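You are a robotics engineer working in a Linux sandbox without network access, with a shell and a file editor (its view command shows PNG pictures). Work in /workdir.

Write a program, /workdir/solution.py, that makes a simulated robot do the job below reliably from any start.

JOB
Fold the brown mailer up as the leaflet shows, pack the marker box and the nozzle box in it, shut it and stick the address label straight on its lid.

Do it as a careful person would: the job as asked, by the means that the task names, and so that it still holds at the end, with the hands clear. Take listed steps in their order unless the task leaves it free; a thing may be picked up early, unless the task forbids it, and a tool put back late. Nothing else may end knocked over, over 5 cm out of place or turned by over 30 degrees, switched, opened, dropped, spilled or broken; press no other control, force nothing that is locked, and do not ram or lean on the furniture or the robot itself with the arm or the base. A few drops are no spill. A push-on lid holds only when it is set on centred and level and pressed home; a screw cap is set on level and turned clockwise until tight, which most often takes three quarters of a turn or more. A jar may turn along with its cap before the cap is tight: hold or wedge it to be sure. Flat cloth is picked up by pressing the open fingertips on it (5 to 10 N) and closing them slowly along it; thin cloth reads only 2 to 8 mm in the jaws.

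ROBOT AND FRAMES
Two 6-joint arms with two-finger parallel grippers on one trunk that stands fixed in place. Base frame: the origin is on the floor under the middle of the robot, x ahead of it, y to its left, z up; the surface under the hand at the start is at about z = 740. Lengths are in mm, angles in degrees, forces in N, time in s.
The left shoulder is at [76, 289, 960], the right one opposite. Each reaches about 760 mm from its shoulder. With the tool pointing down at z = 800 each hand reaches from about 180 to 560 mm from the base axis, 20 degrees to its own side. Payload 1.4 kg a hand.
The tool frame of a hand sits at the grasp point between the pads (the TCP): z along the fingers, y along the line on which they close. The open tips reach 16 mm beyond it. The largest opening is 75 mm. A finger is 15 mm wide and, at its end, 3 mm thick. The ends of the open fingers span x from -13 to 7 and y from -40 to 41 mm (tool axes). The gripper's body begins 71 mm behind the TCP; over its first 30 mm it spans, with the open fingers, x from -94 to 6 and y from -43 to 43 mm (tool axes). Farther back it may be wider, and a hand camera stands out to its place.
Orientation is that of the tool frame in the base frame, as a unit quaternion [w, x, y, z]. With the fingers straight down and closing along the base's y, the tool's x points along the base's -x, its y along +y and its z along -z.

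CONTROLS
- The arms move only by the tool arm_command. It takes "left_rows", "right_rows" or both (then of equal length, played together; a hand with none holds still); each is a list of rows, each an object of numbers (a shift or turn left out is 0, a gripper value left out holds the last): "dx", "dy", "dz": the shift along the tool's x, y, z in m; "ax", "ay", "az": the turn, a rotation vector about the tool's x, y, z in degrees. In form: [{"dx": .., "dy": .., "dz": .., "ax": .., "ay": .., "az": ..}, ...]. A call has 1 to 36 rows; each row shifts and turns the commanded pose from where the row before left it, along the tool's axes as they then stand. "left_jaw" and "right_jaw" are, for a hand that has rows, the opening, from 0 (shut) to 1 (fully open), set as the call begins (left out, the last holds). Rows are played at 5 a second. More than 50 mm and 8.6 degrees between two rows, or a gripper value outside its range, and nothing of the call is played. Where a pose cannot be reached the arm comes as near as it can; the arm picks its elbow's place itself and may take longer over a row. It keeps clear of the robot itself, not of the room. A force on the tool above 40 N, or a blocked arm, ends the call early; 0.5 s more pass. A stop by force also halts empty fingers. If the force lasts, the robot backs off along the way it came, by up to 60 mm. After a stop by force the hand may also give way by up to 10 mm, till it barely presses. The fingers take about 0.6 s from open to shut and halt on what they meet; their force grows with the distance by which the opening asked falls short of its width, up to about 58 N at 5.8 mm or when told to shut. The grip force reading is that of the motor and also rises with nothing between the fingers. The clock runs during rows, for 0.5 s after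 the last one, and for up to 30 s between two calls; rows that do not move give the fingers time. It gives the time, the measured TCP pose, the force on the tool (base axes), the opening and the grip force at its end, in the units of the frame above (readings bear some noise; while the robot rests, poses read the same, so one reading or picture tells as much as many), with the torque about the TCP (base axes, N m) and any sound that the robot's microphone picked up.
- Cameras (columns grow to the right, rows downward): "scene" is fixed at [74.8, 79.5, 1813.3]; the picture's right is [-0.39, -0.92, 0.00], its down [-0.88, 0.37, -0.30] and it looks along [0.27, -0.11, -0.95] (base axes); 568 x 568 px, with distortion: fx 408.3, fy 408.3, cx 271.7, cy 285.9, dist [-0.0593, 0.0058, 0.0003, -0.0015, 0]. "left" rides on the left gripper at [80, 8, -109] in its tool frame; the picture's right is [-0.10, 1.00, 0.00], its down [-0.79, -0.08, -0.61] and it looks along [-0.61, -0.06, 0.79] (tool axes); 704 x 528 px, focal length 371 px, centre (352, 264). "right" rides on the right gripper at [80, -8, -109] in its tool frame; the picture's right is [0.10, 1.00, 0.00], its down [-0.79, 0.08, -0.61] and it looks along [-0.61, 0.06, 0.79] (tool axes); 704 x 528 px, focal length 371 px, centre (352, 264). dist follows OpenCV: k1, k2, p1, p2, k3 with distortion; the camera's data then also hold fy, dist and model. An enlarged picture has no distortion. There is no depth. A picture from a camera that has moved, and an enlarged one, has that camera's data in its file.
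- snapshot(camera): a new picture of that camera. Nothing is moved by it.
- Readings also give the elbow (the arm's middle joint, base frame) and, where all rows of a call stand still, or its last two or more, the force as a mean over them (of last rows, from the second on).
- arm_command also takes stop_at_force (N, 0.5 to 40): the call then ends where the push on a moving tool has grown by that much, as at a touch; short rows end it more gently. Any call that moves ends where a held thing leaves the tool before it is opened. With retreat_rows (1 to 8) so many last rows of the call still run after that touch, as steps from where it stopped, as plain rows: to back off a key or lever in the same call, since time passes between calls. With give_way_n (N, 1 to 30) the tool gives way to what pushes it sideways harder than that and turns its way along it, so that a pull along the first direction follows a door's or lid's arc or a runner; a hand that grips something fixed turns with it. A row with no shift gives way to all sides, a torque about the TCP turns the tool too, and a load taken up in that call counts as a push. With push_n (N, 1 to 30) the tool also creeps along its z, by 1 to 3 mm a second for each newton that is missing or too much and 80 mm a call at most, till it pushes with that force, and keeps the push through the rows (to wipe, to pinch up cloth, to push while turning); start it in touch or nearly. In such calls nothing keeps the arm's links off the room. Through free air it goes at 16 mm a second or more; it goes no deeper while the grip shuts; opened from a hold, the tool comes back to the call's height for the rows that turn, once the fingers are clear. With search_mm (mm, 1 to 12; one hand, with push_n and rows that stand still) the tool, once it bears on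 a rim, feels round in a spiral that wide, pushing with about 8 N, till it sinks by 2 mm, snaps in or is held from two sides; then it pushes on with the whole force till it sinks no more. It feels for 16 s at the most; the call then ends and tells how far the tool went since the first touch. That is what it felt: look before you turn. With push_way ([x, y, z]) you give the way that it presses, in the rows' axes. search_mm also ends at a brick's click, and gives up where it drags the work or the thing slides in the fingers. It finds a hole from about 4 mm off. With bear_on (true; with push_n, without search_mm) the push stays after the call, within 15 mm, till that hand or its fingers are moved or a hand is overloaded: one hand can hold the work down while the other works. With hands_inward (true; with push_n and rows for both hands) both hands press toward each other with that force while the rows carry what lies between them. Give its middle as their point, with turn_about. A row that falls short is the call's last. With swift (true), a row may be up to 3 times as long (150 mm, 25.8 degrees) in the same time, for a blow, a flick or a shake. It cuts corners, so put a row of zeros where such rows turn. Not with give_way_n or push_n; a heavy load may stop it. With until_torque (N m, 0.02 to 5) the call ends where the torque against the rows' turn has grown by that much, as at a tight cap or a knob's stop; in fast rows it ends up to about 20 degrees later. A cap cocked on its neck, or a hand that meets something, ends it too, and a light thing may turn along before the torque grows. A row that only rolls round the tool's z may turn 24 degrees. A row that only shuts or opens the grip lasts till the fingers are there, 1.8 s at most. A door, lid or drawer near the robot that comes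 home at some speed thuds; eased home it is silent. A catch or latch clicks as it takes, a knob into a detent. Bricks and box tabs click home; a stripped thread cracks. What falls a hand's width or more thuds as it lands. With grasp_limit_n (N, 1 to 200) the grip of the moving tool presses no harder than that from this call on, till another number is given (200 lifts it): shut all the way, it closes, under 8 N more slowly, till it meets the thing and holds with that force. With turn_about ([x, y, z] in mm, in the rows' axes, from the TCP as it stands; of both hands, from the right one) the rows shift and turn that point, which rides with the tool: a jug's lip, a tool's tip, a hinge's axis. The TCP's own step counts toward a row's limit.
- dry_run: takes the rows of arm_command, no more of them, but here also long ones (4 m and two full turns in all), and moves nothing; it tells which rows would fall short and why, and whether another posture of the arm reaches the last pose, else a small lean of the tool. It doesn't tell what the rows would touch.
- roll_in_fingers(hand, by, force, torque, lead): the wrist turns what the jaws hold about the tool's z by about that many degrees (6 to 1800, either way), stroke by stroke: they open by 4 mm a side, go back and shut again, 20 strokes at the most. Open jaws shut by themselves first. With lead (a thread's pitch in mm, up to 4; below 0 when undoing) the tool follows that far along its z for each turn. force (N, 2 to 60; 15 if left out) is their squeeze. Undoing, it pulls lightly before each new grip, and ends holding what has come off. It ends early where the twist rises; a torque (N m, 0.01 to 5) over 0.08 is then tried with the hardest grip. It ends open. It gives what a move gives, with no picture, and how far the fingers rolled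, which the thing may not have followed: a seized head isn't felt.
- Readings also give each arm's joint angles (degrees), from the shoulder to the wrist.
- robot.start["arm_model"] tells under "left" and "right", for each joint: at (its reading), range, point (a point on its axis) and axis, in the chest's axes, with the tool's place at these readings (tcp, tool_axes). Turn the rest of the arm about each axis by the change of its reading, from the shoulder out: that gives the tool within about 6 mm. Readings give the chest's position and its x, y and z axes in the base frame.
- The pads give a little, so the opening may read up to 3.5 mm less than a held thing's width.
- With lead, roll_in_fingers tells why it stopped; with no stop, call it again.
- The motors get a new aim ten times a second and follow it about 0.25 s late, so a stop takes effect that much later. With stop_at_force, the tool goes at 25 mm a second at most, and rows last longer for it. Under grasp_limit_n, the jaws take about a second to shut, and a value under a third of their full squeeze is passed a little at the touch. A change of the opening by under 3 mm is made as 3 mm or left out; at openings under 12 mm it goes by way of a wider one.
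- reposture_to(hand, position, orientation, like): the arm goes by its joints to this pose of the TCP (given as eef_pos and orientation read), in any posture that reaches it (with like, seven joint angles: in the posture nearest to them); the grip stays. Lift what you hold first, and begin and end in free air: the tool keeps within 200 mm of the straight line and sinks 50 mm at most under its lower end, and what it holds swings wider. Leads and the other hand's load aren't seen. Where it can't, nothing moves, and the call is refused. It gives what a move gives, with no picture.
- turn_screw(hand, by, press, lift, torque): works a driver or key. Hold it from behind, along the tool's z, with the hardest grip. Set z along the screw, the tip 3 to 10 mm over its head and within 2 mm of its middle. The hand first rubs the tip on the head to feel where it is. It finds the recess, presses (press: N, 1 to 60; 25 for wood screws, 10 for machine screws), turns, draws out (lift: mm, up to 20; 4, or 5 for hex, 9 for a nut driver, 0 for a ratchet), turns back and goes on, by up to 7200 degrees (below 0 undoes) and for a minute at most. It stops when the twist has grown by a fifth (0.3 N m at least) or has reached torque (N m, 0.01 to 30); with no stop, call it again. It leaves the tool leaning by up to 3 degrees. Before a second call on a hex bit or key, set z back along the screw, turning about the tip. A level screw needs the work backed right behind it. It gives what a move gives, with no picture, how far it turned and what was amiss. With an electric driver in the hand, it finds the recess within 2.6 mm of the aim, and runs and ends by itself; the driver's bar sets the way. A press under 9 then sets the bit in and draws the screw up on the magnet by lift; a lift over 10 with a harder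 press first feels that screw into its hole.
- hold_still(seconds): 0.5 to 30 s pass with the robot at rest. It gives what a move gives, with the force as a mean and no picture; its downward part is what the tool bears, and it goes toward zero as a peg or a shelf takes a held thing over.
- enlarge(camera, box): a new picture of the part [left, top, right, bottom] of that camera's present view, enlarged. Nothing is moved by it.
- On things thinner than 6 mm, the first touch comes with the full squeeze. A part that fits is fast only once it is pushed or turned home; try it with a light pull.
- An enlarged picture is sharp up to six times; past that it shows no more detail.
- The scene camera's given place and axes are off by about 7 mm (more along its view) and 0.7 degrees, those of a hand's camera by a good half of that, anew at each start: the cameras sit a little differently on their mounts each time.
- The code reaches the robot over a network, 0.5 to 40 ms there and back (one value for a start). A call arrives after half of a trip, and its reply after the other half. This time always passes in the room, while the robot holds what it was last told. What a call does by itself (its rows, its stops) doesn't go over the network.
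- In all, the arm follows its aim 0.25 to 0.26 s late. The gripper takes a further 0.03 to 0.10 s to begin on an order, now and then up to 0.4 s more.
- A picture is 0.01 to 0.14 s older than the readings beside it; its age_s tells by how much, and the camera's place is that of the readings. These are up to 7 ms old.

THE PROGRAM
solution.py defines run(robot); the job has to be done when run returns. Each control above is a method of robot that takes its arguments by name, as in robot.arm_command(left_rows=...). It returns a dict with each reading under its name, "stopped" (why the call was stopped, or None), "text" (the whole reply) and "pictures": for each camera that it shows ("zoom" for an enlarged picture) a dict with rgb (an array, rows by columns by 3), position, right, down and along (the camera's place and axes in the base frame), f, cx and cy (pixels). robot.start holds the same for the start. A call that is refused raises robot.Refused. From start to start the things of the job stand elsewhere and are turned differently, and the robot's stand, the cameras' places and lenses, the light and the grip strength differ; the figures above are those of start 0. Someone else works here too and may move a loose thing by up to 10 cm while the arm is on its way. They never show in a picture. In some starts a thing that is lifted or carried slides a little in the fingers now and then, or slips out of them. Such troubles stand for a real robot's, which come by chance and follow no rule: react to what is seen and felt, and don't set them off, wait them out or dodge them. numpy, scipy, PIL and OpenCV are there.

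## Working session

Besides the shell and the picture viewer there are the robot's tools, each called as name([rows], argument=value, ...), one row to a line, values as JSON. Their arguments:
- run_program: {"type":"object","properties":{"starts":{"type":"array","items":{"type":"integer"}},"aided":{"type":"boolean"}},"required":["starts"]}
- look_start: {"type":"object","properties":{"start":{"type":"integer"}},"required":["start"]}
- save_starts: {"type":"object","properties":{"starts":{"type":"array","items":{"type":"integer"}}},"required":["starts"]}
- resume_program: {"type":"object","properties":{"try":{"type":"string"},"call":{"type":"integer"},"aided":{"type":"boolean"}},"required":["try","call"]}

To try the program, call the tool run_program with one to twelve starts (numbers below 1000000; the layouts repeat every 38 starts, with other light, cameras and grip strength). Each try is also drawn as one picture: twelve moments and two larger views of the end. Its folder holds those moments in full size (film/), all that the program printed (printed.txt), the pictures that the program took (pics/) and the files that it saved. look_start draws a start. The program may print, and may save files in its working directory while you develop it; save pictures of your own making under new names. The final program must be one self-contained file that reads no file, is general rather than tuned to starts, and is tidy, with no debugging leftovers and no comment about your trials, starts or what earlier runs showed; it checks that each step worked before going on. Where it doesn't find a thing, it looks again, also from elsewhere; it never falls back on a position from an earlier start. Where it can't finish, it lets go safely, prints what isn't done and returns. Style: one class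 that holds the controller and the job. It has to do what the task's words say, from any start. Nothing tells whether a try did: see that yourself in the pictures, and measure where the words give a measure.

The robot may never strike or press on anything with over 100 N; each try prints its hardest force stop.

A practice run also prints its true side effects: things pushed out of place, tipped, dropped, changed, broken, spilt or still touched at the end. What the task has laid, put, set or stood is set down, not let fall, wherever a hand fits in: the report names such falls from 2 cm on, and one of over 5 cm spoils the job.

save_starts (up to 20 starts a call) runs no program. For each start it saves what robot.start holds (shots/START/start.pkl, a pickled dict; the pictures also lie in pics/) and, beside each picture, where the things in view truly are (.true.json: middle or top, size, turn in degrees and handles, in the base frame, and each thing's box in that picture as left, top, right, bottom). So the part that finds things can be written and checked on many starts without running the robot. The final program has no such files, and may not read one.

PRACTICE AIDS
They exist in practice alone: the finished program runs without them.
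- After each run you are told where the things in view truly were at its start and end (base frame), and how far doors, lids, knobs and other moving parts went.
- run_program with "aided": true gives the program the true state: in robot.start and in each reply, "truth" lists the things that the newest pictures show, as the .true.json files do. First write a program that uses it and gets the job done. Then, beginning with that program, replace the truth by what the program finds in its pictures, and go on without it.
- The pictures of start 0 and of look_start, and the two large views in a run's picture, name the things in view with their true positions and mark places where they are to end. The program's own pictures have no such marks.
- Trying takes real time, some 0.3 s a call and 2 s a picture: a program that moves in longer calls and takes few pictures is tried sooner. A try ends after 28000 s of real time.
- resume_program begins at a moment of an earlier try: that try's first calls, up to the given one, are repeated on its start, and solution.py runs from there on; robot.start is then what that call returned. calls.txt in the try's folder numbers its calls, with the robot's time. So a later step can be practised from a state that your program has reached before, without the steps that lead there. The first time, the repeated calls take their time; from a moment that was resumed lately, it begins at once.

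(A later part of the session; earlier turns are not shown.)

View /tmp/m.png

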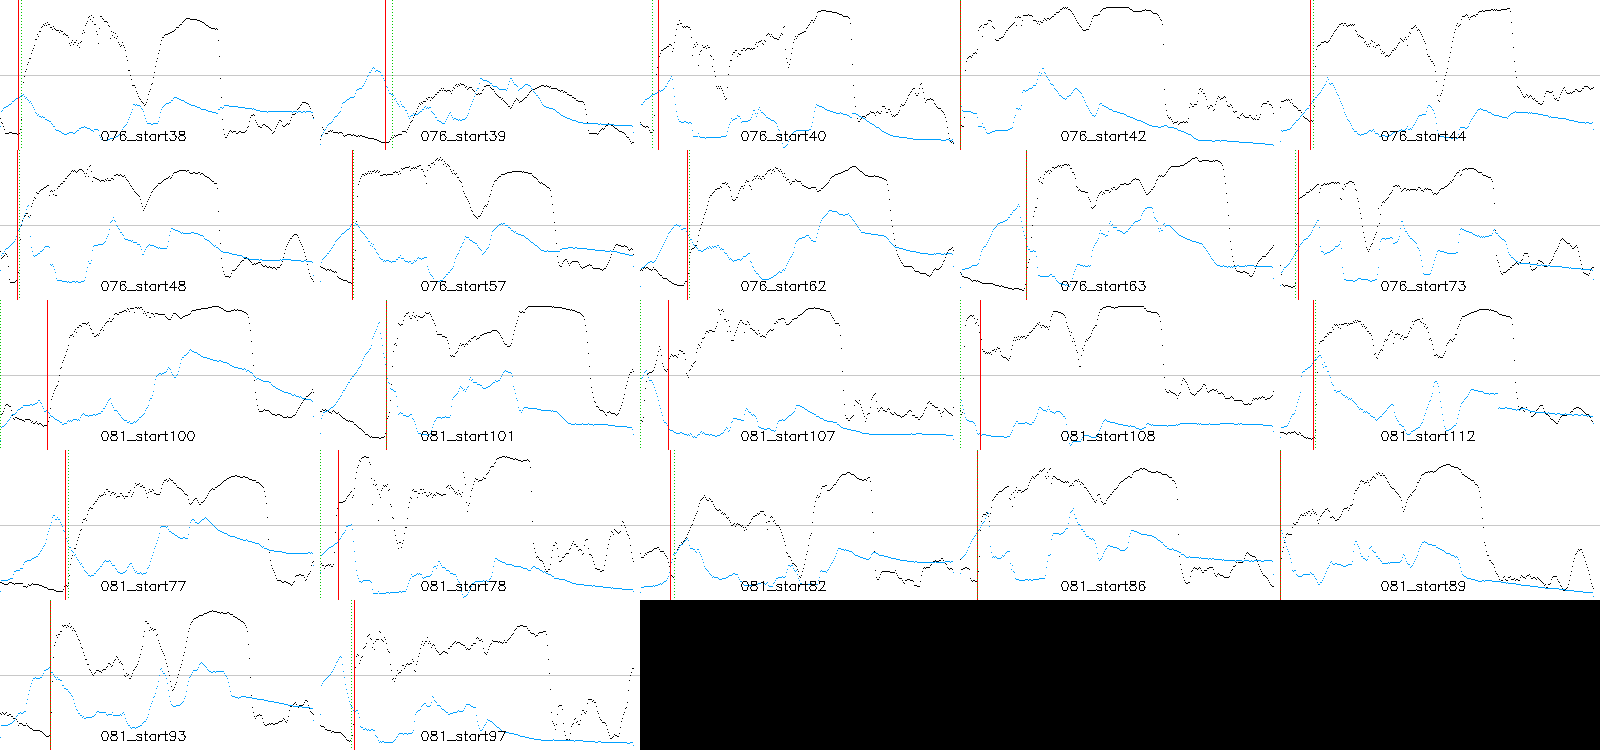

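```bash
cd /workdir; wc -l w/*.py; cat w/job.py
```

```text
   298 w/ctl.py
   139 w/dev.py
   314 w/eye.py
   308 w/geo.py
   217 w/job.py
    34 w/label.py
   222 w/lid.py
   340 w/ops.py
    32 w/opt.py
    51 w/stub.py
  1955 total
from lid import *


class Job(Lid):
    # ---- the job

    def footing(self, M):
        """How much nearer to the table's edge than at M the mailer may stand."""
        return put(M, [(-100, -33, 0), (100, -33, 0)])[:, 0].min() - self.table[0] - 5

    def room(self, M, points):
        """Free room round these points of the mailer, were it to stand at M; what is lacking adds up."""
        P, others = put(M, points)[:, None] + 8 * Z, self.obstacles(['mailer', *BOXES * (len(self.locked) == 2)])
        gaps = np.r_[self.footing(M), np.min([box_gap(P, 0, (F, np.maximum(half, (10, 10, 14)))) for F, half in others], 0)]
        return gaps[gaps < 0].sum() or gaps.min()

    def handles(self):
        """The flaps by which the mailer can be carried, each with a side for the hand's camera."""
        if self.angles['lid'] > 45:
            return []
        ears = [(f'{h} back ear', -Y) for h in HANDS if self.angles[f'{h} back ear'] > 70 and self.angles['back wall'] < 10]
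        return [('front wall', u) for u in (X, -X) if self.angles['front wall'] > 70] + ears

    def shifts(self, M):
        """The ways in which a hand could bring the mailer to M."""
        hands = ['left'] if self.peeled else sorted(HANDS, key=lambda h: SIDE[h] * (M + self.M)[1, 3])
        ways = [('carry', M, h, *handle, lean) for lean in (10, 30, 42) for h in hands for handle in self.handles()]
        ways = ways or [('drag', M, h, turn) for h in hands for turn in (-50, -90, 0)]
        return (way for way in ways if self.rehearse(self.M, *way) > 0)

    def leeway(self, M, ways, later=()):
        """The room for the best of these ways with the mailer at M, but no more than there is for the later ones once it has slid forward."""
        room = -99
        for way in ways:
            if room < 10:
                room = max(room, self.rehearse(M, *way))
        for slid in (M @ flat(0, -12, 4, 0), M @ flat(0, -36, -4, 0)) if later else ():
            if room > -10:
                room = min(room, self.footing(slid) + 15, self.leeway(slid, later))
        return room

    def arrange(self, ways, later=()):
        """The first of these ways that is open where the mailer stands; else a way to bring it to where there is more room."""
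        points = rims_of(bodies('mailer', np.eye(4), self.angles))[0, ::2]
        here, best = self.room(self.M, points), (-14, None)
        for way in ways:
            room = self.leeway(self.M, [way], later)
            if here > -5 and room > -5 * self.shifted:
                return way
            best = max(best, (min(room + 4, 0), way), key=lambda option: option[0])
        yaws = range(-125, -49, 5) if self.handles() else [yaw_of(self.M)]
        spots = [(x, y, yaw) for x in range(335, 491, 15) for y in range(-240, 121, 15) for yaw in yaws]
        spots.sort(key=lambda p: np.linalg.norm((np.array(p) - (395, 0, -90)) * (1.5, .6, 4)))
        tried = np.zeros((1, 3))
        for spot in spots:
            if np.linalg.norm((tried - spot) * (1, .6, 3), axis=1).min() < 16 + len(tried) / 5:
                continue
            M = flat(*spot)
            room = self.room(M, points)
            if room > max(best[0], -3):
                tried = np.r_[tried, [spot]]
                if min(self.room(between(self.M, M, t), points) for t in np.linspace(0, 1, 9)) > min(0, here) - 3:
                    room = min(room, self.leeway(M, ways, later))
                    if room > best[0] and (way := next(self.shifts(M), None)):
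                        best = room, way
            if best[0] > max(0, 10 - len(tried) / 6) or len(tried) > 100:
                break
        if later and best[0] < -5:
            return self.arrange(ways)
        self.expect(best[1], 'there is no place for the mailer')
        return best[1]

    def packings(self, name):
        """The ways to pack a box with the elbow well bent, the squarest grips first."""
        grips = product((1, -1), (10, 20, 0, 30, 40, 48), (0, 14, -14, 22, -22), (0, 14, -14))
        for grip, h in product(sorted(grips, key=lambda grip: abs(grip[1] - 12) + 2 * abs(grip[2]) + 4 * abs(grip[3])), HANDS):
            postures = (self.solve(h, self.grasp(name, *grip, high)) for high in (0, 45))
            if all(q is not None and q[2] > 40 for q in postures):
                yield 'pack', name, h, grip

    def labellings(self):
        grips = [self.peeled] if self.peeled else [(end, lean, slant) for slant in (0, 20, -20) for lean in (55, 46) for end in (1, -1)]
        return [('label', *grip) for grip in grips]

    def withdraw(self):
        """Lets go, draws the hands back along their fingers and parks them."""
        for h in sorted(HANDS, key=lambda h: np.linalg.norm(self.load[h])):
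            if self.loaded(h):
                self.set_down(h)
            holding = self.jaw[h] == 0 and self.reading[h + '_width'] > .2 and not self.peeled
            if holding:
                self.bear(h, self.meant(h))
                self.grip(h, min(75, self.reading[h + '_width'] + 14))
            if holding or self.load[h].any() or self.clearance(h, self.goal[h], self.jaw[h]) < 10:
                back, home = -self.meant(h)[:3, 2], unit(put(inv(self.M), self.arm[h].points[1]) - self.meant(h)[:3, 3])
                ways = (way for way in unit([back + .5 * Z, Z, Z + home, home]) if self.rehearse(self.M, 'lift', h, 60, way) > -99)
                for way in islice(ways, 1):
                    self.lift(h, 60, way)
        for h in sorted(HANDS, key=lambda h: -self.tool(h)[2, 3]):
            self.park(h)

    def steps(self):
        """The steps that are not done: the name of each, the hinges that it turns, and the ways to do it."""
        angle, both = self.angles, ('right', 'left')
        if not self.locked:
            if ears := [h for h in both if angle[f'{h} back ear'] < 72]:
                yield f'fold the {ears[0]} back ear', [f'{h} back ear' for h in ears], [('back_ear', h) for h in ears]
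            if angle['front wall'] < 20:
                yield 'prise up the front wall', ['front wall'], [('prise', h, lean, slope) for slope in (44, 28) for lean in (10, 28) for h in both]
            if angle['front wall'] < 72:
                yield 'raise the front wall', ['front wall'], [('front_wall', h) for h in both]
            for h in both:
                if angle[f'{h} front ear'] < 72:
                    yield f'fold the {h} front ear', [f'{h} front ear', 'front wall'], [('front_ear', h, g) for g in (h, OTHER[h])]
            if angle['back wall'] < 38:
                yield 'raise the back wall', ['back wall'], [('back_wall', h) for h in both]
        for count in range(len(self.locked), 2):
            hinges = [f'{h} {name}' for h in HANDS if h not in self.locked for name in ('outer wall', 'wall top', 'inner wall')]
            yield f"lock the {('first', 'second')[count]} side wall", ['back wall'] + hinges, [('side_wall', h) for h in HANDS if h not in self.locked]
        for name in BOXES:
            if name not in self.packed:
                yield f'pack the {name}', [], islice(self.packings(name), 8)
        if angle['lid'] < 60:
            wings = [f'{h} wing' for h in HANDS]
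            for h in both:
                if angle[f'{h} wing'] < 82:
                    yield f'fold the {h} wing', wings, [('wing', h)]
            if angle['tuck flap'] < 25:
                yield 'crease the tuck flap', ['tuck flap'] + wings, [('crease', h) for h in both]
            yield 'shut the lid', ['lid', 'tuck flap'] + wings, [('shut', h) for h in both]
        elif angle['lid'] < 85:
            yield 'press the lid home', ['lid'], [('press', h, turn) for turn in (-50, 0, -90) for h in HANDS[:1 if self.peeled else 2]]
        if not self.labelled:
            yield 'stick the label on', ['lid'], self.labellings()
        if not self.dabbed:
            yield 'press the label down', ['lid'], [('dab', h) for h in HANDS]

    def prepare(self):
        for h in HANDS:
            self.park(h)
        self.discover('mailer', 'leaflet')
        for h in HANDS:
            self.park(h)
        self.calibrate()
        self.discover('leaflet', 'label', *BOXES, 'board', least=2)
        self.where['feeder'] = self.where['label']

    def refind(self, name):
        """Looks all over the table for a box or the label that is not where it was."""
        self.discover(name, least=1)
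        if name == 'label':
            self.where['feeder'] = self.where['label']
            return
        M = self.where[name]
        on = [(np.abs(put(inv(F), M[:3, 3])[:2]) < half).all() for F, half in ((self.M, (85, 55)), (self.where['board'], (110, 85)))]
        M[2, 3] = TABLE + 10 + (2 * MID + 20 * len(self.packed) if on[0] else 8 * on[1])

    def overlook(self, point):
        """Brings the left hand's camera over a point of the mailer."""
        for q in self.vantages('left', put(self.M, point), 1, (260, 380)):
            self.travel('left', (self.tool('left', q), FREE), 75)

    def inspect(self, hinges):
        """Looks at what a step has done: from close by if the mailer is shut or hard to make out, and all over the table if it has gone."""
        if self.angles['lid'] >= 60:
            self.overlook(SPOT)
            self.look('lid')
        angles = self.angles
        if angles['lid'] < 60:
            self.look(*hinges)
        for search in (lambda: self.overlook(60 * Z), lambda: self.discover('mailer', least=1)):
            if self.share < .55:
                self.angles = angles
                search()
                self.look(*hinges)
        if self.dabbed:
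            spot = put(self.M, SPOT)
            fit = self.find(self.views('mailer'), 'label', spot[:2], (60, 60), spot[2])
            self.straight = bool(fit) and gap(fit.M, self.M @ pose(SPOT))[0] < 15 and abs(fit.M[:3, 0] @ self.M[:3, 1]) < np.sin(np.radians(5))
        self.park('left')

    def attempt(self, name, action, *arguments):
        """Tells whether an action went through."""
        try:
            action(*arguments)
            return True
        except RuntimeError as trouble:
            print(f'Trouble while trying to {name}: {trouble}.')
            return False

    def let_go(self):
        self.expect(any(self.attempt('withdraw', self.withdraw) for _ in range(3)), 'the hands cannot be withdrawn')

    def step(self, name, hinges, ways):
        """Tries a step, or the shift of the mailer that has to go before it. Tells which action was tried."""
        ways = list(ways)
        self.expect(ways, f'there is no way to {name}')
        action, *arguments = self.arrange(ways, self.labellings() if ways[0][0] == 'shut' else ())
        done = self.attempt(name, getattr(self, action), *arguments)
        self.shifted = action in ('carry', 'drag')
        self.let_go()
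        self.attempt('look at the mailer', self.inspect, [] if self.shifted else hinges)
        if not done and (action == 'pack' or action == 'label' and not (self.peeled or self.labelled)):
            self.refind(arguments[0] if action == 'pack' else 'label')
        return action

    def work(self):
        tries = Counter()
        while step := next(self.steps(), None):
            self.expect(max((n for (name, _), n in tries.items() if name == step[0]), default=0) < 5, f'five tries to {step[0]} have failed')
            tries[step[0], self.step(*step)] += 1

    def run(self):
        if not (any(self.attempt('find the things', self.prepare) for _ in range(2)) and self.attempt('finish the job', self.work)):
            self.attempt('let go', self.let_go)
        left = [step[0] for step in self.steps()] or ['get the label straight on the lid'] * (not self.straight)
        print(f"Not done: {', '.join(left)}." if left else 'The mailer is folded, packed, shut and labelled.')
```

```bash
cd /workdir; cat w/lid.py
```

```text
from ops import *


class Lid(Ops):
    def grasp(self, name, end, lean, skew, side, high=0):
        """A pose with the fingers on the long sides of a box."""
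        camera = rot(Z * skew) @ self.where[name][:3, 0] * end
        R = tilt(camera, (-camera, lean), (np.cross(Z, camera), side))
        return pose(self.where[name][:3, 3] + (high - 4 + abs(side) / 3) * Z, R)

    def pack(self, name, h, grip):
        """Takes a box by its long sides and lays it in the mailer, on what is there already."""
        self.allow('board', *BOXES)
        self.travel(h, (self.grasp(name, *grip) @ pose([20, 0, -90]), FREE), 75)
        self.locate(name, [h])
        source, above = self.where[name], self.grasp(name, *grip, 45)
        for high in (25, 0):
            self.move(h, [(self.grasp(name, *grip, high), FREE)], 8 + high / 2)
            self.expect(np.linalg.norm(self.lag(h)) < 11, f'the {h} hand does not get to the {name}')
            if high:
                self.settle(h, 1.5)
        self.pinch(h, name, 20, 38)
        try:
            self.stow(name, h, above, grip[1], abs(grip[3]))
        except RuntimeError:
            self.where[name] = source
            if self.loaded(h) and not self.dry:
                self.lift(h, 70)
                self.travel(h, (above, FREE))
            raise
        self.locate(name, [h])
        corners = put(inv(self.M), corners_of(self.parts(name)))
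        self.expect((np.abs(corners[:, :2] - [0, 3]) < [80, 49]).all(), f'the {name} does not lie in the middle of the mailer')
        del self.where[name]
        self.packed += (name,)

    def loaded(self, h):
        """Whether the hand holds a box."""
        return self.jaw[h] == 0 and self.reading[h + '_width'] > 38

    def stow(self, name, h, above, lean, side):
        """Carries the box in the hand over the side wall and sets it down."""
        u, floor = SIDE[h] * X, 2 * MID + 20 * len(self.packed)
        R = rot(X * 7) @ tilt(u, (-u, lean))
        middle = R @ put(inv(self.tool(h)), self.where[name][:3, 3])

        def way(x, y, z, press=0):
            return self.place(x * u + y * Y + (z + side / 2) * Z - middle, R, -press * Z)

        def carry(*waypoints):
            self.move(h, waypoints)
            self.expect(self.loaded(h), f'the {name} has slipped out')

        carry((above, FREE))
        carry(way(190, -20, 95))
        self.look()
        self.allow('mailer', 'board', *BOXES)
        carry(way(190, -20, 95), way(0, -12, 92))
        self.settle(h, 1.5)
        self.move(h, [way(0, -2, floor + 24), way(0, -2, floor + 12, 2)], 8)
        self.expect(self.lag(h)[2] > -7, f'the {name} does not go down into the mailer')
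        self.grip(h, min(75, self.reading[h + '_width'] + 12))
        self.move(h, [way(0, -10, 75), way(20, -16, 110)], 10)
        self.where[name] = self.M @ pose([0, -2, floor + 10])

    def set_down(self, h):
        """Lowers the box in the hand till it rests on something."""
        G = self.meant(h)
        for z in np.arange(G[2, 3], 4, -8):
            if self.lag(h)[2] > -5:
                self.move(h, [self.place([*G[:2, 3], z], G[:3, :3])])

    def wing(self, h):
        """Pushes a wing of the upright lid round from behind as far as it goes, while the other hand holds the tray down."""
        u, name = SIDE[h] * X, f'{h} wing'
        rest = np.clip(self.angles[name], 0, 75)

        def way(a, push=0, off=0, high=0):
            along, behind = rot(-SIDE[h] * a * Z) @ u, rot(-SIDE[h] * a * Z) @ Y
            p = 82.3 * u + (56.4 - 1.5 * push * behind[1]) * Y + (112 + high) * Z + 40 * along + (6 + off) * behind
            R = tilt(heading(-90 - 20 * SIDE[h]), (Y, np.interp(a, (0, 75, 150), (-10, 10, 46))), (-u, 52))
            return self.place(p, R, -push * behind)

        self.hold(OTHER[h], -10 * u - 5 * Y + 43 * Z, 0, 35, 15, -68)
        self.travel(h, way(rest, off=16, high=20), 0)
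        self.verify()
        self.move(h, [way(rest, off=10)], 8)
        self.settle(h, 1.5)
        self.move(h, [way(rest, 1)] + [way(a, 3 if 50 < a < 120 else 4) for a in np.linspace(rest + 10, 155, 11)], 6)
        self.wait(13)
        self.move(h, [way(a, 4 * (a - 80) / 75) for a in (140, 120, 100, 80)] + [way(80, off=20)], 10)
        self.angles[name] = 92.

    def crease(self, h, top=75):
        """Pinches the tuck flap and turns it forward."""
        u, rest = SIDE[h] * X, np.clip(self.angles['tuck flap'], 0, 30)

        def way(t, back=0, press=0):
            F = folded(np.eye(4), {'back wall': 90, 'tuck flap': t})['tuck flap']
            R = F[:3, :3] @ frame(rot(Z * -SIDE[h] * 35) @ -Y, u)
            return self.place(put(F, 40 * u + (231 + 18) * Y + MID * Z) - back * R[:, 2], R, press * (-Z - .3 * Y))

        self.travel(h, way(rest, 60), 36)
        self.verify()
        self.move(h, [way(rest, 50)])
        self.settle(h, 1.5)
        self.move(h, [way(rest)], 10)
        self.pinch(h, 'tuck flap', 30)
        self.move(h, [way(t, 0, 6) for t in np.linspace(rest, top, 9)], turn=4)
        self.wait(8)
        self.angles['tuck flap'] = rest = .65 * (top - 13)
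        self.move(h, [way(t, 0, 6 * (t - rest) / (top - rest)) for t in np.linspace(top, rest, 4)[1:]])
        self.grip(h, 26)
        self.move(h, [way(rest, 60)])

    def shut(self, h):
        """Combs the tuck flap down, takes it and the lid between the fingers, steers it behind the front wall and presses the lid home."""
        u, rest = SIDE[h] * X, self.angles['tuck flap']

        def comb(t, push=0, high=0):
            lid = np.interp(t, (45, 70, 90, 125), (0, 6, 6, 0))
            F = folded(np.eye(4), {'back wall': 90, 'lid': lid, 'tuck flap': t})['tuck flap']
            R = tilt(u, (-u, 30), (Y, np.interp(t, (37, 125), (12, 0))))
            return self.finger(put(F, 20 * u + (231 + 44) * Y) + high * Z, R, -Y, 66, push * F[:3, 2])

        def corner(lid, press, lean, depth=36, sway=0):
            F = folded(np.eye(4), {'back wall': 90, 'lid': lid})['lid']
            R = tilt(u, (-u, np.interp(lid, (0, 60), (30, 15))), (Y, lean))
            return self.finger(put(F, (20 + sway) * u + (231 - depth) * Y), R, Y, self.jaw[h], np.interp(lid, (0, 15, 25), (0, 1.5, 0)) * F[:3, 2] - press * Z)

        self.travel(h, comb(rest - 26, high=30), 66)
        self.verify()
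        self.move(h, [comb(rest - 26)], 10)
        self.settle(h, 1.5)
        for angles in np.array_split(np.linspace(rest - 14, 115, 9), 3):
            self.move(h, [comb(t, np.interp(t, (rest, 100), (0, 3.5))) for t in angles], 8)
        self.jaw[h] = 38
        self.move(h, [corner(0, 4, -8)], 6, grasp_limit_n=200)
        for angles in ((8, 16), (25, 36), (48, 60), (70,)):
            self.move(h, [corner(a, np.interp(a, (15, 30, 50), (5, 3, 2)), .65 * a - 8) for a in angles], 15, 8)
        self.jaw[h] = 42
        for sway in (0, 7, -7, 0):
            self.move(h, [corner(74, 3.5, 32, 32, sway)], 15, 8)
            if self.lag(h)[2] > -7:
                break
        self.expect(self.lag(h)[2] > -7, 'the lid is stuck on its way down')
        for a, self.jaw[h], lean in ((76, 50, 24), (78, 60, 16), (80, 72, 10)):
            self.move(h, [corner(a, 3.5, lean, 32)], 15, 8)
        self.move(h, [corner(a, press, 6, 28) for a, press in ((86, 4), (90, 8), (90, 14))], 5)
        self.wait(8)
        self.lift(h, 50)
        self.angles.update({'lid': 90., 'tuck flap': 90.})

    def press(self, h, turn):
        """Presses a lid that has risen a little home again."""
        self.hold(h, (0, -35, 63 + 1.6 * (90 - self.angles['lid'])), 60, 12, 4, turn)
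        G = self.meant(h)
        G[2, 3] = 66
        self.bear(h, G, -14 * Z)
        self.wait(8)
        self.angles.update({'lid': 90., 'tuck flap': 90.})

    def label(self, *grip):
        if not self.peeled:
            self.take_label('right', *grip)
        self.lay_label('right', *grip)

    def take_label(self, h, end, lean, slant):
        """Peels the label off its feeder by its free end."""
        def way(y, z):
            return self.where['label'] @ pose(y * Y + z * Z + swung(Y, lean, self.jaw[h] / 2), tilt(end * X, (Y, lean)) @ rot(Y * slant)), FREE

        self.allow('label', 'feeder')
        self.jaw[h] = 40
        self.travel(h, way(-60, 40))
        self.locate('label', ['scene', h])
        self.move(h, [way(-53, 5), way(-46, -14)], 10)
        self.settle(h)
        self.move(h, [way(-30, -14), way(-29, 2), way(-21, 4)], 3)
        for self.jaw[h] in (27, 14):
            self.move(h, [way(-21, 4)], 4)
        self.jaw[h] = 0
        self.move(h, [way(-21, 4)] * 4, 2, grasp_limit_n=6)
        self.pinch(h, 'label', 6, .2)
        self.move(h, [way(.23 * n - 21, .64 * n) for n in (20, 35, 50, 64)] + [way(-6, 80), way(-30, 110)], 4)
        self.expect(self.reading[h + '_width'] > .2, 'the label has slipped out')
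        self.peeled = end, lean, slant

    def lay_label(self, h, end, lean, slant):
        """Rolls the label onto the lid, far end first, and lets go of it while the other hand presses that end on."""
        g, R = OTHER[h], tilt(end * X, (Y, lean - 9)) @ rot(Y * slant)

        def way(n, high=0, back=0):
            return self.place(SPOT + [0, .34 * n - 23 - back, .75 * n + high] + swung(Y, lean - 9, self.jaw[h] / 2), R)

        self.allow('mailer')
        self.travel(h, way(67, 55))
        self.travel(g, self.touch(g, -20, 28, 85), 0)
        self.verify()
        self.move(h, [way(67, 45), way(67, 12)], 8)
        self.settle(h)
        self.move(h, [way(n) for n in (64, 45, 25, 8)], 4)
        self.labelled = True
        self.move(g, [self.touch(g, 0, 25, 12)])
        self.settle(g)
        self.move(g, [self.touch(g, 0, 25, 2), self.touch(g, 0, 25, 0, 8)], 6)
        self.jaw[h], self.peeled = 14, None
        self.move(h, [way(8)] * 2)
        self.move(h, [way(8, 3, 50), way(8, 50, 50)], 5)

    def touch(self, h, x, y, high, force=0):
        """A waypoint on or over the label on the lid."""
        return self.place(SPOT + [x, y, 1.5 + high], tilt(SIDE[h] * X, (-SIDE[h] * X, 28)), -force * Z)

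    def dab(self, h):
        """Presses all of the label down."""
        self.travel(h, self.touch(h, -13, 27, 45), 12)
        self.verify()
        for y in (27, 0, -27):
            for x in (-13, 13):
                self.move(h, [self.touch(h, x, y, *how) for how in ((14,), (2,), (0, 8), (0, 8), (2,), (14,))], 8)
        self.dabbed = True
```

```bash
cd /workdir; cat w/ops.py
```

```text
from eye import *


class Ops(Eye):
    # ---- handling the mailer

    def finger(self, p, R, toward, jaw, force=O):
        """A waypoint that puts the pad of the finger on the side `toward` at p."""
        back = -np.sign(R[:, 1] @ toward) * R[:, 1] * jaw / 2
        return self.place(p + back, R, force, np.cross(-back, force))

    def verify(self):
        """Looks again with the hands close to the mailer, and gives up the move if the mailer has gone."""
        self.expect(self.look() < 20, 'the mailer has moved')

    def hold(self, h, p, jaw=75, lean=35, force=15, turn=0, against=O):
        """Presses the mailer down at p with both fingertips."""
        p, best = np.array([*p, 0.])[:3], (-99, np.eye(3))
        for more, round_by in ((0, 0), (9, 0), (15, -20), (0, -30), (-14, 0), (0, 30), (-14, -40), (15, -55)):
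            out = heading((turn + round_by) * SIDE[h]) * SIDE[h]
            R = tilt(out, (-out, min(lean + more, 40)))
            low, high = (self.solve(h, self.M @ pose(P, R)) for P in (p, p + 35 * Z - 10 * out))
            room = -99 if low is None or high is None else min(
                self.clearance(h, low, jaw, ['fingers']), 60 * (1.1 - yielding(self.arm[h], low, np.r_[-force * Z, O])[1]))
            best = (room, R) if room > best[0] + 4 else best
            if best[0] > 6:
                break
        R = best[1]
        self.travel(h, self.place(p + 35 * Z, R), jaw)
        self.verify()
        self.move(h, [self.place(p + 12 * Z, R)])
        self.settle(h, 2)
        self.move(h, [self.place(p + 5 * Z, R), self.place(p + 4 * Z, R, against - force * Z)], 12)

    def bear(self, h, G, force=O, high=0):
        """Sends a hand that holds the mailer to G, raised by `high` or bearing on the mailer with a force."""
        self.move(h, [self.place(G[:3, 3] + high * Z, G[:3, :3], force)], 8)

    def take(self, h, name, camera, lean):
        """Pinches an upright flap from above; gives the place and the orientation of the grip."""
        panel, F = PANELS[name], folded(np.eye(4), self.angles)[name]
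        p = put(F, panel.hinge + (26 * panel.out + 86 * Y if 'ear' in name else 42 * panel.out + 45 * camera))
        across = np.eye(3) - np.outer(F[:3, 2], F[:3, 2])
        R = frame(across @ tilt(camera, (-camera, lean))[:, 2], across @ camera)
        self.travel(h, self.place(p - 55 * R[:, 2], R), 28)
        self.verify()
        self.move(h, [self.place(p, R)], 10)
        self.settle(h, 1.5)
        self.pinch(h, name, 30)
        return p, R

    def release(self, h):
        self.grip(h, 24)
        self.lift(h, 55, -self.meant(h)[:3, 2])

    def carry(self, M, h, *handle):
        """Moves the mailer to M by a flap."""
        p, R = self.take(h, *handle)
        self.move(h, [self.place(p + Z, R)])
        self.where['mailer'] = M
        self.move(h, [self.place(p + Z, R)], 12, 3)
        self.settle(h, 2)
        self.release(h)

    def drag(self, M, h, turn):
        """Shifts the mailer to M under two fingertips, in short pulls that let no force build up."""
        shut = self.angles['lid'] > 80
        self.hold(h, (0, 0, 63 * shut), 60, 12, 7, turn)
        G, pressed, friction = self.meant(h), self.at(h), 3.
        for _ in range(30):
            way = put(inv(self.M), M[:3, 3])
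            if np.linalg.norm(way) < 4:
                break
            self.where['mailer'] = self.M @ pose(way * min(1, 14 / np.linalg.norm(way)))
            self.bear(h, G, friction * unit(way) - 7 * Z)
            behind = (pressed - self.at(h))[:3, 3] * [1, 1, 0] * (not self.dry)
            self.where['mailer'], friction = self.M @ pose(-behind), np.clip(friction + .1 * behind @ unit(way), 1, 8)
        self.bear(h, G, -7 * Z)
        self.lift(h)

    def peel(self, h, holder, push=7.5, jaw=32):
        """Raises a flat back ear by the friction of one pad on its edge, far enough for it to stay off the table."""
        g, u, name, top = OTHER[h], SIDE[h] * X, f'{h} back ear', 44
        hinge = 89.9 * u + 82 * Y + .5 * Z

        def way(a, inward=0, up=0, out=0, high=0, leaning=None):
            R = tilt(-Y, (Y, 10), (-u, 8 + max(0, (leaning or a) - 14) * .55))
            G = self.finger(hinge + swung(u, a, 52.1 + out) + high * Z, R, u, jaw)[0]
            return G, self.place(O, R, swung(u, a, -inward, up))[1]

        self.travel(h, way(0, out=8, high=30), jaw)
        self.hold(g, *holder, against=u * push / 4)
        self.verify()
        self.move(h, [way(0, out=5, high=7)], 6)
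        self.settle(h)
        self.move(h, [way(0, 0, -2, 3), way(0, 0, -4, 3)], 4)
        self.move(h, [way(0, 5, -4), way(0, push, -4)], 4, firm=True)
        for angles in ((0, 1, 2, 4, 7, 10, 13), (15, 17, 19), (22, 25, 28), (33, 38, top)):
            self.move(h, [way(a, push * (1 - max(0, a - 24) / 60), push / 4 * min(1, (a + 1) / 14)) for a in angles], 4)
            self.expect(self.lag(h) @ swung(u, angles[-1], 1) < 18, f'the {h} hand slipped off the {name}')
        self.wait(4)
        self.move(h, [way(top * .7, 4, 1, leaning=top)] + [way(top * .45, out=out, high=high, leaning=top) for out, high in ((0, 0), (15, 0), (15, 35))], 8)
        self.angles[name] = 22.

    def prise(self, h, lean, slope):
        """Slips a finger under the flat front wall while the other hand lifts the blank by an ear, then bends the wall up."""
        g, u, top, force = OTHER[h], SIDE[h] * X, 66, 4.

        def way(a, up=0, off=O):
            R = tilt(u, (-u, 15), (Y, np.interp(a, (20, top), (slope, 24))))
            p = 34 * u - 56.4 * Y + swung(-Y, a, 64.8) + 19 * R[:, 2] + off
            return self.finger(p, R, -Y, self.jaw[h], swung(-Y, a, -.3 * up, up))

        if self.dry and slope < 40:
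            self.dry.room = -6                                   # the wall rests less surely on a steep finger: a last resort
        self.jaw[h] = 75
        self.travel(h, way(17, off=40 * Z - 26 * Y))
        p, R = self.take(g, f'{g} back ear', -Y, lean)
        self.move(h, [way(17, off=4 * Z - 26 * Y)], 10)
        self.move(g, [self.place(p + 50 * Z, rot(X * -3) @ R)], 8)
        self.move(h, [way(17)], 6)
        self.settle(h, 1.5)
        for high in (24, 16, 9, 3):
            if self.lag(g)[2] > -6:
                self.move(g, [self.place(p + high * Z, R)], 6)
        self.release(g)
        self.hold(g, -28 * u + 5 * Y, 36, 35, 16, 10)
        for a in np.linspace(24, top, 5):
            self.move(h, [way(a, force)], 5)
            force = np.clip(force + .15 * self.lag(h) @ swung(-Y, a, 0, 1), 1, 9)
        self.wait(5)
        self.move(h, [way(48, force / 2), way(30), way(30, off=-22 * Y), way(30, off=50 * Z - 22 * Y)], 8)
        self.angles['front wall'] = 33.

    def fold(self, h, name, along, length, camera, holder, side, force):
        """Pushes a raised flap over as far as it goes, so that it springs back to about upright."""
        u, rest, top = PANELS[name].out, np.clip(self.angles[name], 12, 70), 145
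        hinge = PANELS[name].hinge + along

        def way(a, inward=0, up=0, off=O):
            p = hinge + swung(u, a, length) + swung(u, max(a, 65), -13, -4)
            p[2] = max(p[2], 2.5 + 6 * np.sin(np.radians(side)))
            return self.place(p + off, tilt(camera, (-camera, side), (-u, np.interp(a, (30, 90), (20, 30)))), swung(u, a, -inward, up))

        self.travel(h, way(rest, off=14 * u + 30 * Z), 0)
        if holder:
            self.hold(OTHER[h], *holder)
        self.verify()
        self.move(h, [way(rest, off=12 * u)], 8)
        self.settle(h, 1.5)
        self.move(h, [way(rest), way(rest, 3 * (rest < 40))] +
                  [way(a, np.interp(a, (20, 60), (force, 0)), .8 * force) for a in np.arange(rest + 4, 60, 8)], 5)
        for a in np.linspace(72, top, 6):
            self.move(h, [way(a, 0, force)], 6)
            force = np.clip(force + .15 * self.lag(h) @ swung(u, a, 0, 1), 1, 12)
        self.wait(8)
        self.angles[name] = 83. if self.lag(h) @ swung(u, top, 0, 1) < 7.5 else 68.
        self.move(h, [way(top - 75 * t, 0, force * (1 - t)) for t in (.2, .4, .6, .8, 1)] + [way(top - 75, off=8 * u + 40 * Z)], 10)

    def front_wall(self, h):
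        u = SIDE[h] * X
        self.fold(h, 'front wall', 68 * u, 64.8, u, (35 * Y - 15 * u, 16, 40, 16, 20), 25, 4.5)

    def back_ear(self, h):
        name, holder = f'{h} back ear', (45 * Y, 75, 25, 15, 0)
        if self.angles[name] < 14:
            self.peel(h, holder)
            holder = None
        self.fold(h, name, 84 * Y, 52.1, -Y, holder, 12, 2.5)

    def front_ear(self, side, h):
        """Pinches an ear of the upright front wall from above and twists it in."""
        g, name = SIDE[side], f'{side} front ear'
        rest = np.clip(self.angles[name], 0, 70)
        skew = max(0, 20 - rest)

        def way(ear, wall=86, high=0, skew=0):
            up = swung(-Y, wall, 1)
            p = np.array([g * 89.9, -56.4, MID]) + up * (38 + high) + rot(up * g * ear) @ X * g * 28
            return self.place(p, frame(-up, rot(up * g * (ear + skew)) @ X * -g))

        self.hold(OTHER[h], (-SIDE[h] * 165, 5), force=15)
        self.travel(h, way(rest, self.angles['front wall'], 50, skew), 32)
        self.verify()
        self.move(h, [way(rest, self.angles['front wall'], 0, skew)], 10)
        self.settle(h, 1.5)
        self.pinch(h, name, 25)
        self.move(h, [way(a) for a in np.linspace(rest + skew, 150, 14)], turn=5)
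        self.wait(8)
        self.move(h, [way(a) for a in (135, 120, 105, 90, 85)])
        self.grip(h, 25)
        self.move(h, [way(85, high=55)])
        self.angles[name] = 85.

    def pinch(self, h, name, limit=200, least=1.):
        self.expect(self.grip(h, 0, limit) > least, f'the {h} hand missed the {name}')

    def swing(self, h, keep=False):
        """Turns the back wall up by an ear, as far as the wrist goes. Unless it is kept, it is let spring back."""
        g, name, rest = SIDE[h], f'{h} back ear', np.clip(self.angles['back wall'], 0, 88)
        slant = 42 if keep else min(rest, 42)
        top = 48 + slant

        def way(b, press=0, high=0):
            F = folded(np.eye(4), {'back wall': b, name: self.angles[name]})[name]
            z, x = F[:3, :3] @ heading(slant * g) * -g, F[:3, :3] @ rot(Z * slant * g) @ -Y
            p = put(F, [g * (89.9 + 22), 56.4 + 26, MID]) - z * high
            return self.place(p, frame(z, x), -press * Z, X * press * (56.6 + p[1]))

        self.travel(h, way(rest, high=55), 26)
        self.verify()
        self.move(h, [way(rest)], 10)
        self.settle(h, 1.5)
        self.pinch(h, name)
        self.move(h, [way(b, min(3, .2 * (b - rest)) if rest < 5 else 2 * (b - rest) / (top - rest)) for b in np.linspace(rest, top, 10)[1:]], turn=3)
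        self.angles['back wall'] = top
        if not keep:
            self.wait(8)
            self.angles['back wall'] = end = max(rest, .65 * (top - 13))
            self.move(h, [way(b, 2 * (b - end) / (top - end)) for b in np.linspace(top, end, 5)[1:]], turn=4)
            self.grip(h, 26)
            self.move(h, [way(end, high=55)])

    def back_wall(self, h):
        """Creases the back wall, stroke by stroke, till it stays well up."""
        self.hold(OTHER[h], (-30 * SIDE[h], -10), 50, 30, 15)
        for _ in range(5):
            if self.angles['back wall'] < 39:
                self.swing(h)
                self.look('back wall')

    def side_wall(self, h):
        """Locks a side wall. The other hand holds the back wall up by its ear, or the mailer by the wall that is locked."""
        g = OTHER[h]
        if g in self.locked:
            self.travel(g, self.astride(g, 90), 34)
            self.verify()
            self.move(g, [self.astride(g, 45), self.astride(g, 22)], 10)
            self.settle(g, 2)
            self.pinch(g, f'{g} wall', least=4)
        else:
            self.swing(g, True)
        (self.gather if self.angles[f'{h} inner wall'] > 30 else self.heave)(h)
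        self.lock(h)

    def astride(self, h, z, press=0):
        """A waypoint with the fingers on both sides of a rolled wall, and the palm on its top when z is low."""
        R = tilt(-Y, (Y, 46))
        return self.place(90 * SIDE[h] * X + 28 * Y + z * Z, R, -press * Z, np.cross(R @ [6, 0, -87], -press * Z))

    def wall_finger(self, h, p, y, side, lean, force=O):
        """A waypoint for the inner finger of the hand that rolls a side wall."""
        u = SIDE[h] * X
        return self.finger(p + y * Y, tilt(-Y, (Y, side), (-u, lean)), -u, self.jaw[h], force)

    def heave(self, h):
        """Slips a finger under a side wall while the other hand lifts the mailer, raises the wall and bends it over the ears."""
        g = OTHER[h]
        u, held = SIDE[h] * X, self.meant(g)
        hinge, raised = 93.2 * u + MID * Z, pose(held[:3, 3], rot(Y * -3 * SIDE[h] * (g in self.locked)) @ held[:3, :3])

        def rising(a, force=1.5, off=O):
            lean = np.interp(a, (10, 60), (32, 20))
            p = hinge + swung(u, a, 135) + swung(u, max(a, 85 - lean), -np.interp(a, (20, 90), (21, 28)), -4)
            return self.wall_finger(h, p + off, np.interp(a, (15, 60), (24, 6)), np.interp(a, (10, 70), (8, 38)), lean, swung(u, a, 0, force))

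        self.jaw[h] = 0
        self.travel(h, rising(10, 0, 24 * u + 35 * Z))
        self.bear(g, raised, high=38)
        self.move(h, [rising(10, 0, 18 * u)], 8)
        self.settle(h, 1.5)
        self.move(h, [rising(10, 0), rising(18, .5)], 6)
        self.bear(g, held)
        self.bear(g, held, -8 * Z)
        self.move(h, [rising(a) for a in np.linspace(24, 60, 6)], 8)
        for self.jaw[h] in (14, 32, 50):
            self.move(h, [rising(60)] * 2, 8)
        self.move(h, [rising(a) for a in (70, 80, 90)] +
                  [self.wall_finger(h, hinge + 65 * Z - 3 * u + swung(u, a, 42, -4), 6, 38, 20, swung(u, a, 0, 3)) for a in (105, 130, 155)], 8)

    def gather(self, h):
        """Pushes a side wall that has sprung back upright with the outer finger, and only then brings the inner one down."""
        g, u, rest = OTHER[h], SIDE[h] * X, np.clip(self.angles[f'{h} outer wall'], 40, 80)

        def way(a, push=0, off=O):
            R = tilt(-Y, (Y, 38), (-u, np.interp(a, (50, 90), (44, 36))))
            return self.finger(93.2 * u + 6 * Y + swung(u, a, 46, -2) + off, R, u, 75, swung(u, a, 0, push))

        self.bear(g, self.meant(g), -8 * Z)
        self.travel(h, way(rest, off=28 * u + 55 * Z), 75)
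        self.move(h, [way(rest, off=28 * u), way(rest)], 8)
        self.move(h, [way(a, 1.5) for a in np.linspace(rest, 90, 5)[1:]], 8)
        self.jaw[h] = 62
        self.move(h, [self.wall_finger(h, 43 * u + 80 * Z, 6, 38, 29, -1.5 * u)], 8)
        self.jaw[h] = 50

    def roll(self, h):
        """Tucks a side wall in behind the ears."""
        u = SIDE[h] * X
        self.move(h, [self.wall_finger(h, 48 * u + 70 * Z, 6, 38, 20, -3 * Z), self.wall_finger(h, 48 * u + 54 * Z, 10, 40, 10, -3 * Z)], 8)
        self.jaw[h] = 25
        self.move(h, [self.wall_finger(h, 72 * u + 50 * Z, 12, 42, 0, -2 * Z)], 4, grasp_limit_n=200)
        self.wait(3)
        self.move(h, [self.wall_finger(h, 74 * u + 26 * Z, 26, 46, 0, -Z)], 6)
        self.expect(self.lag(h)[2] > -20, f'the {h} wall does not go in behind the ears')

    def latch(self, h):
        """Holds the tabs of a rolled wall over their slots, between fingers that hardly squeeze, and presses them home with the palm."""
        self.heard, press = '', 21
        for width in (10.3, 9.8, 10.7, 10, 9.4, 10.4, 11.1, 9.9, 10.6, 9.2) * 2:
            try:
                self.jaw[h] = 15
                self.move(h, [self.astride(h, 19)] * 2, 12)
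                self.grip(h, width)
                self.move(h, [self.astride(h, 15, 3)] + [self.astride(h, 14, press)] * 4, 12)
            except RuntimeError:
                press -= 2
                if self.dry or press < 15:
                    raise
            if 'click' in self.heard or self.dry:
                return

    def lock(self, h):
        """Rolls a raised side wall in and latches it. If that fails, the hand opens wide, so as not to take the mailer along."""
        self.angles.update({f'{h} outer wall': 51., f'{h} wall top': 40., f'{h} inner wall': 63.})
        try:
            self.roll(h)
            self.latch(h)
            self.grip(h, 16)
            self.wait(3)
            self.expect('click' in self.heard, f'the {h} wall did not click home')
        except RuntimeError:
            if not self.dry:
                self.grip(h, 70)
                self.lift(h, 90)
            raise
        self.move(h, [self.astride(h, 22)], 12)
        self.locked += (h,)
        self.angles.update({f'{h} {name}': 90. for name in ('outer wall', 'wall top', 'inner wall', 'front ear', 'back ear')})
        self.angles.update({'front wall': 90., 'back wall': 90.})
```

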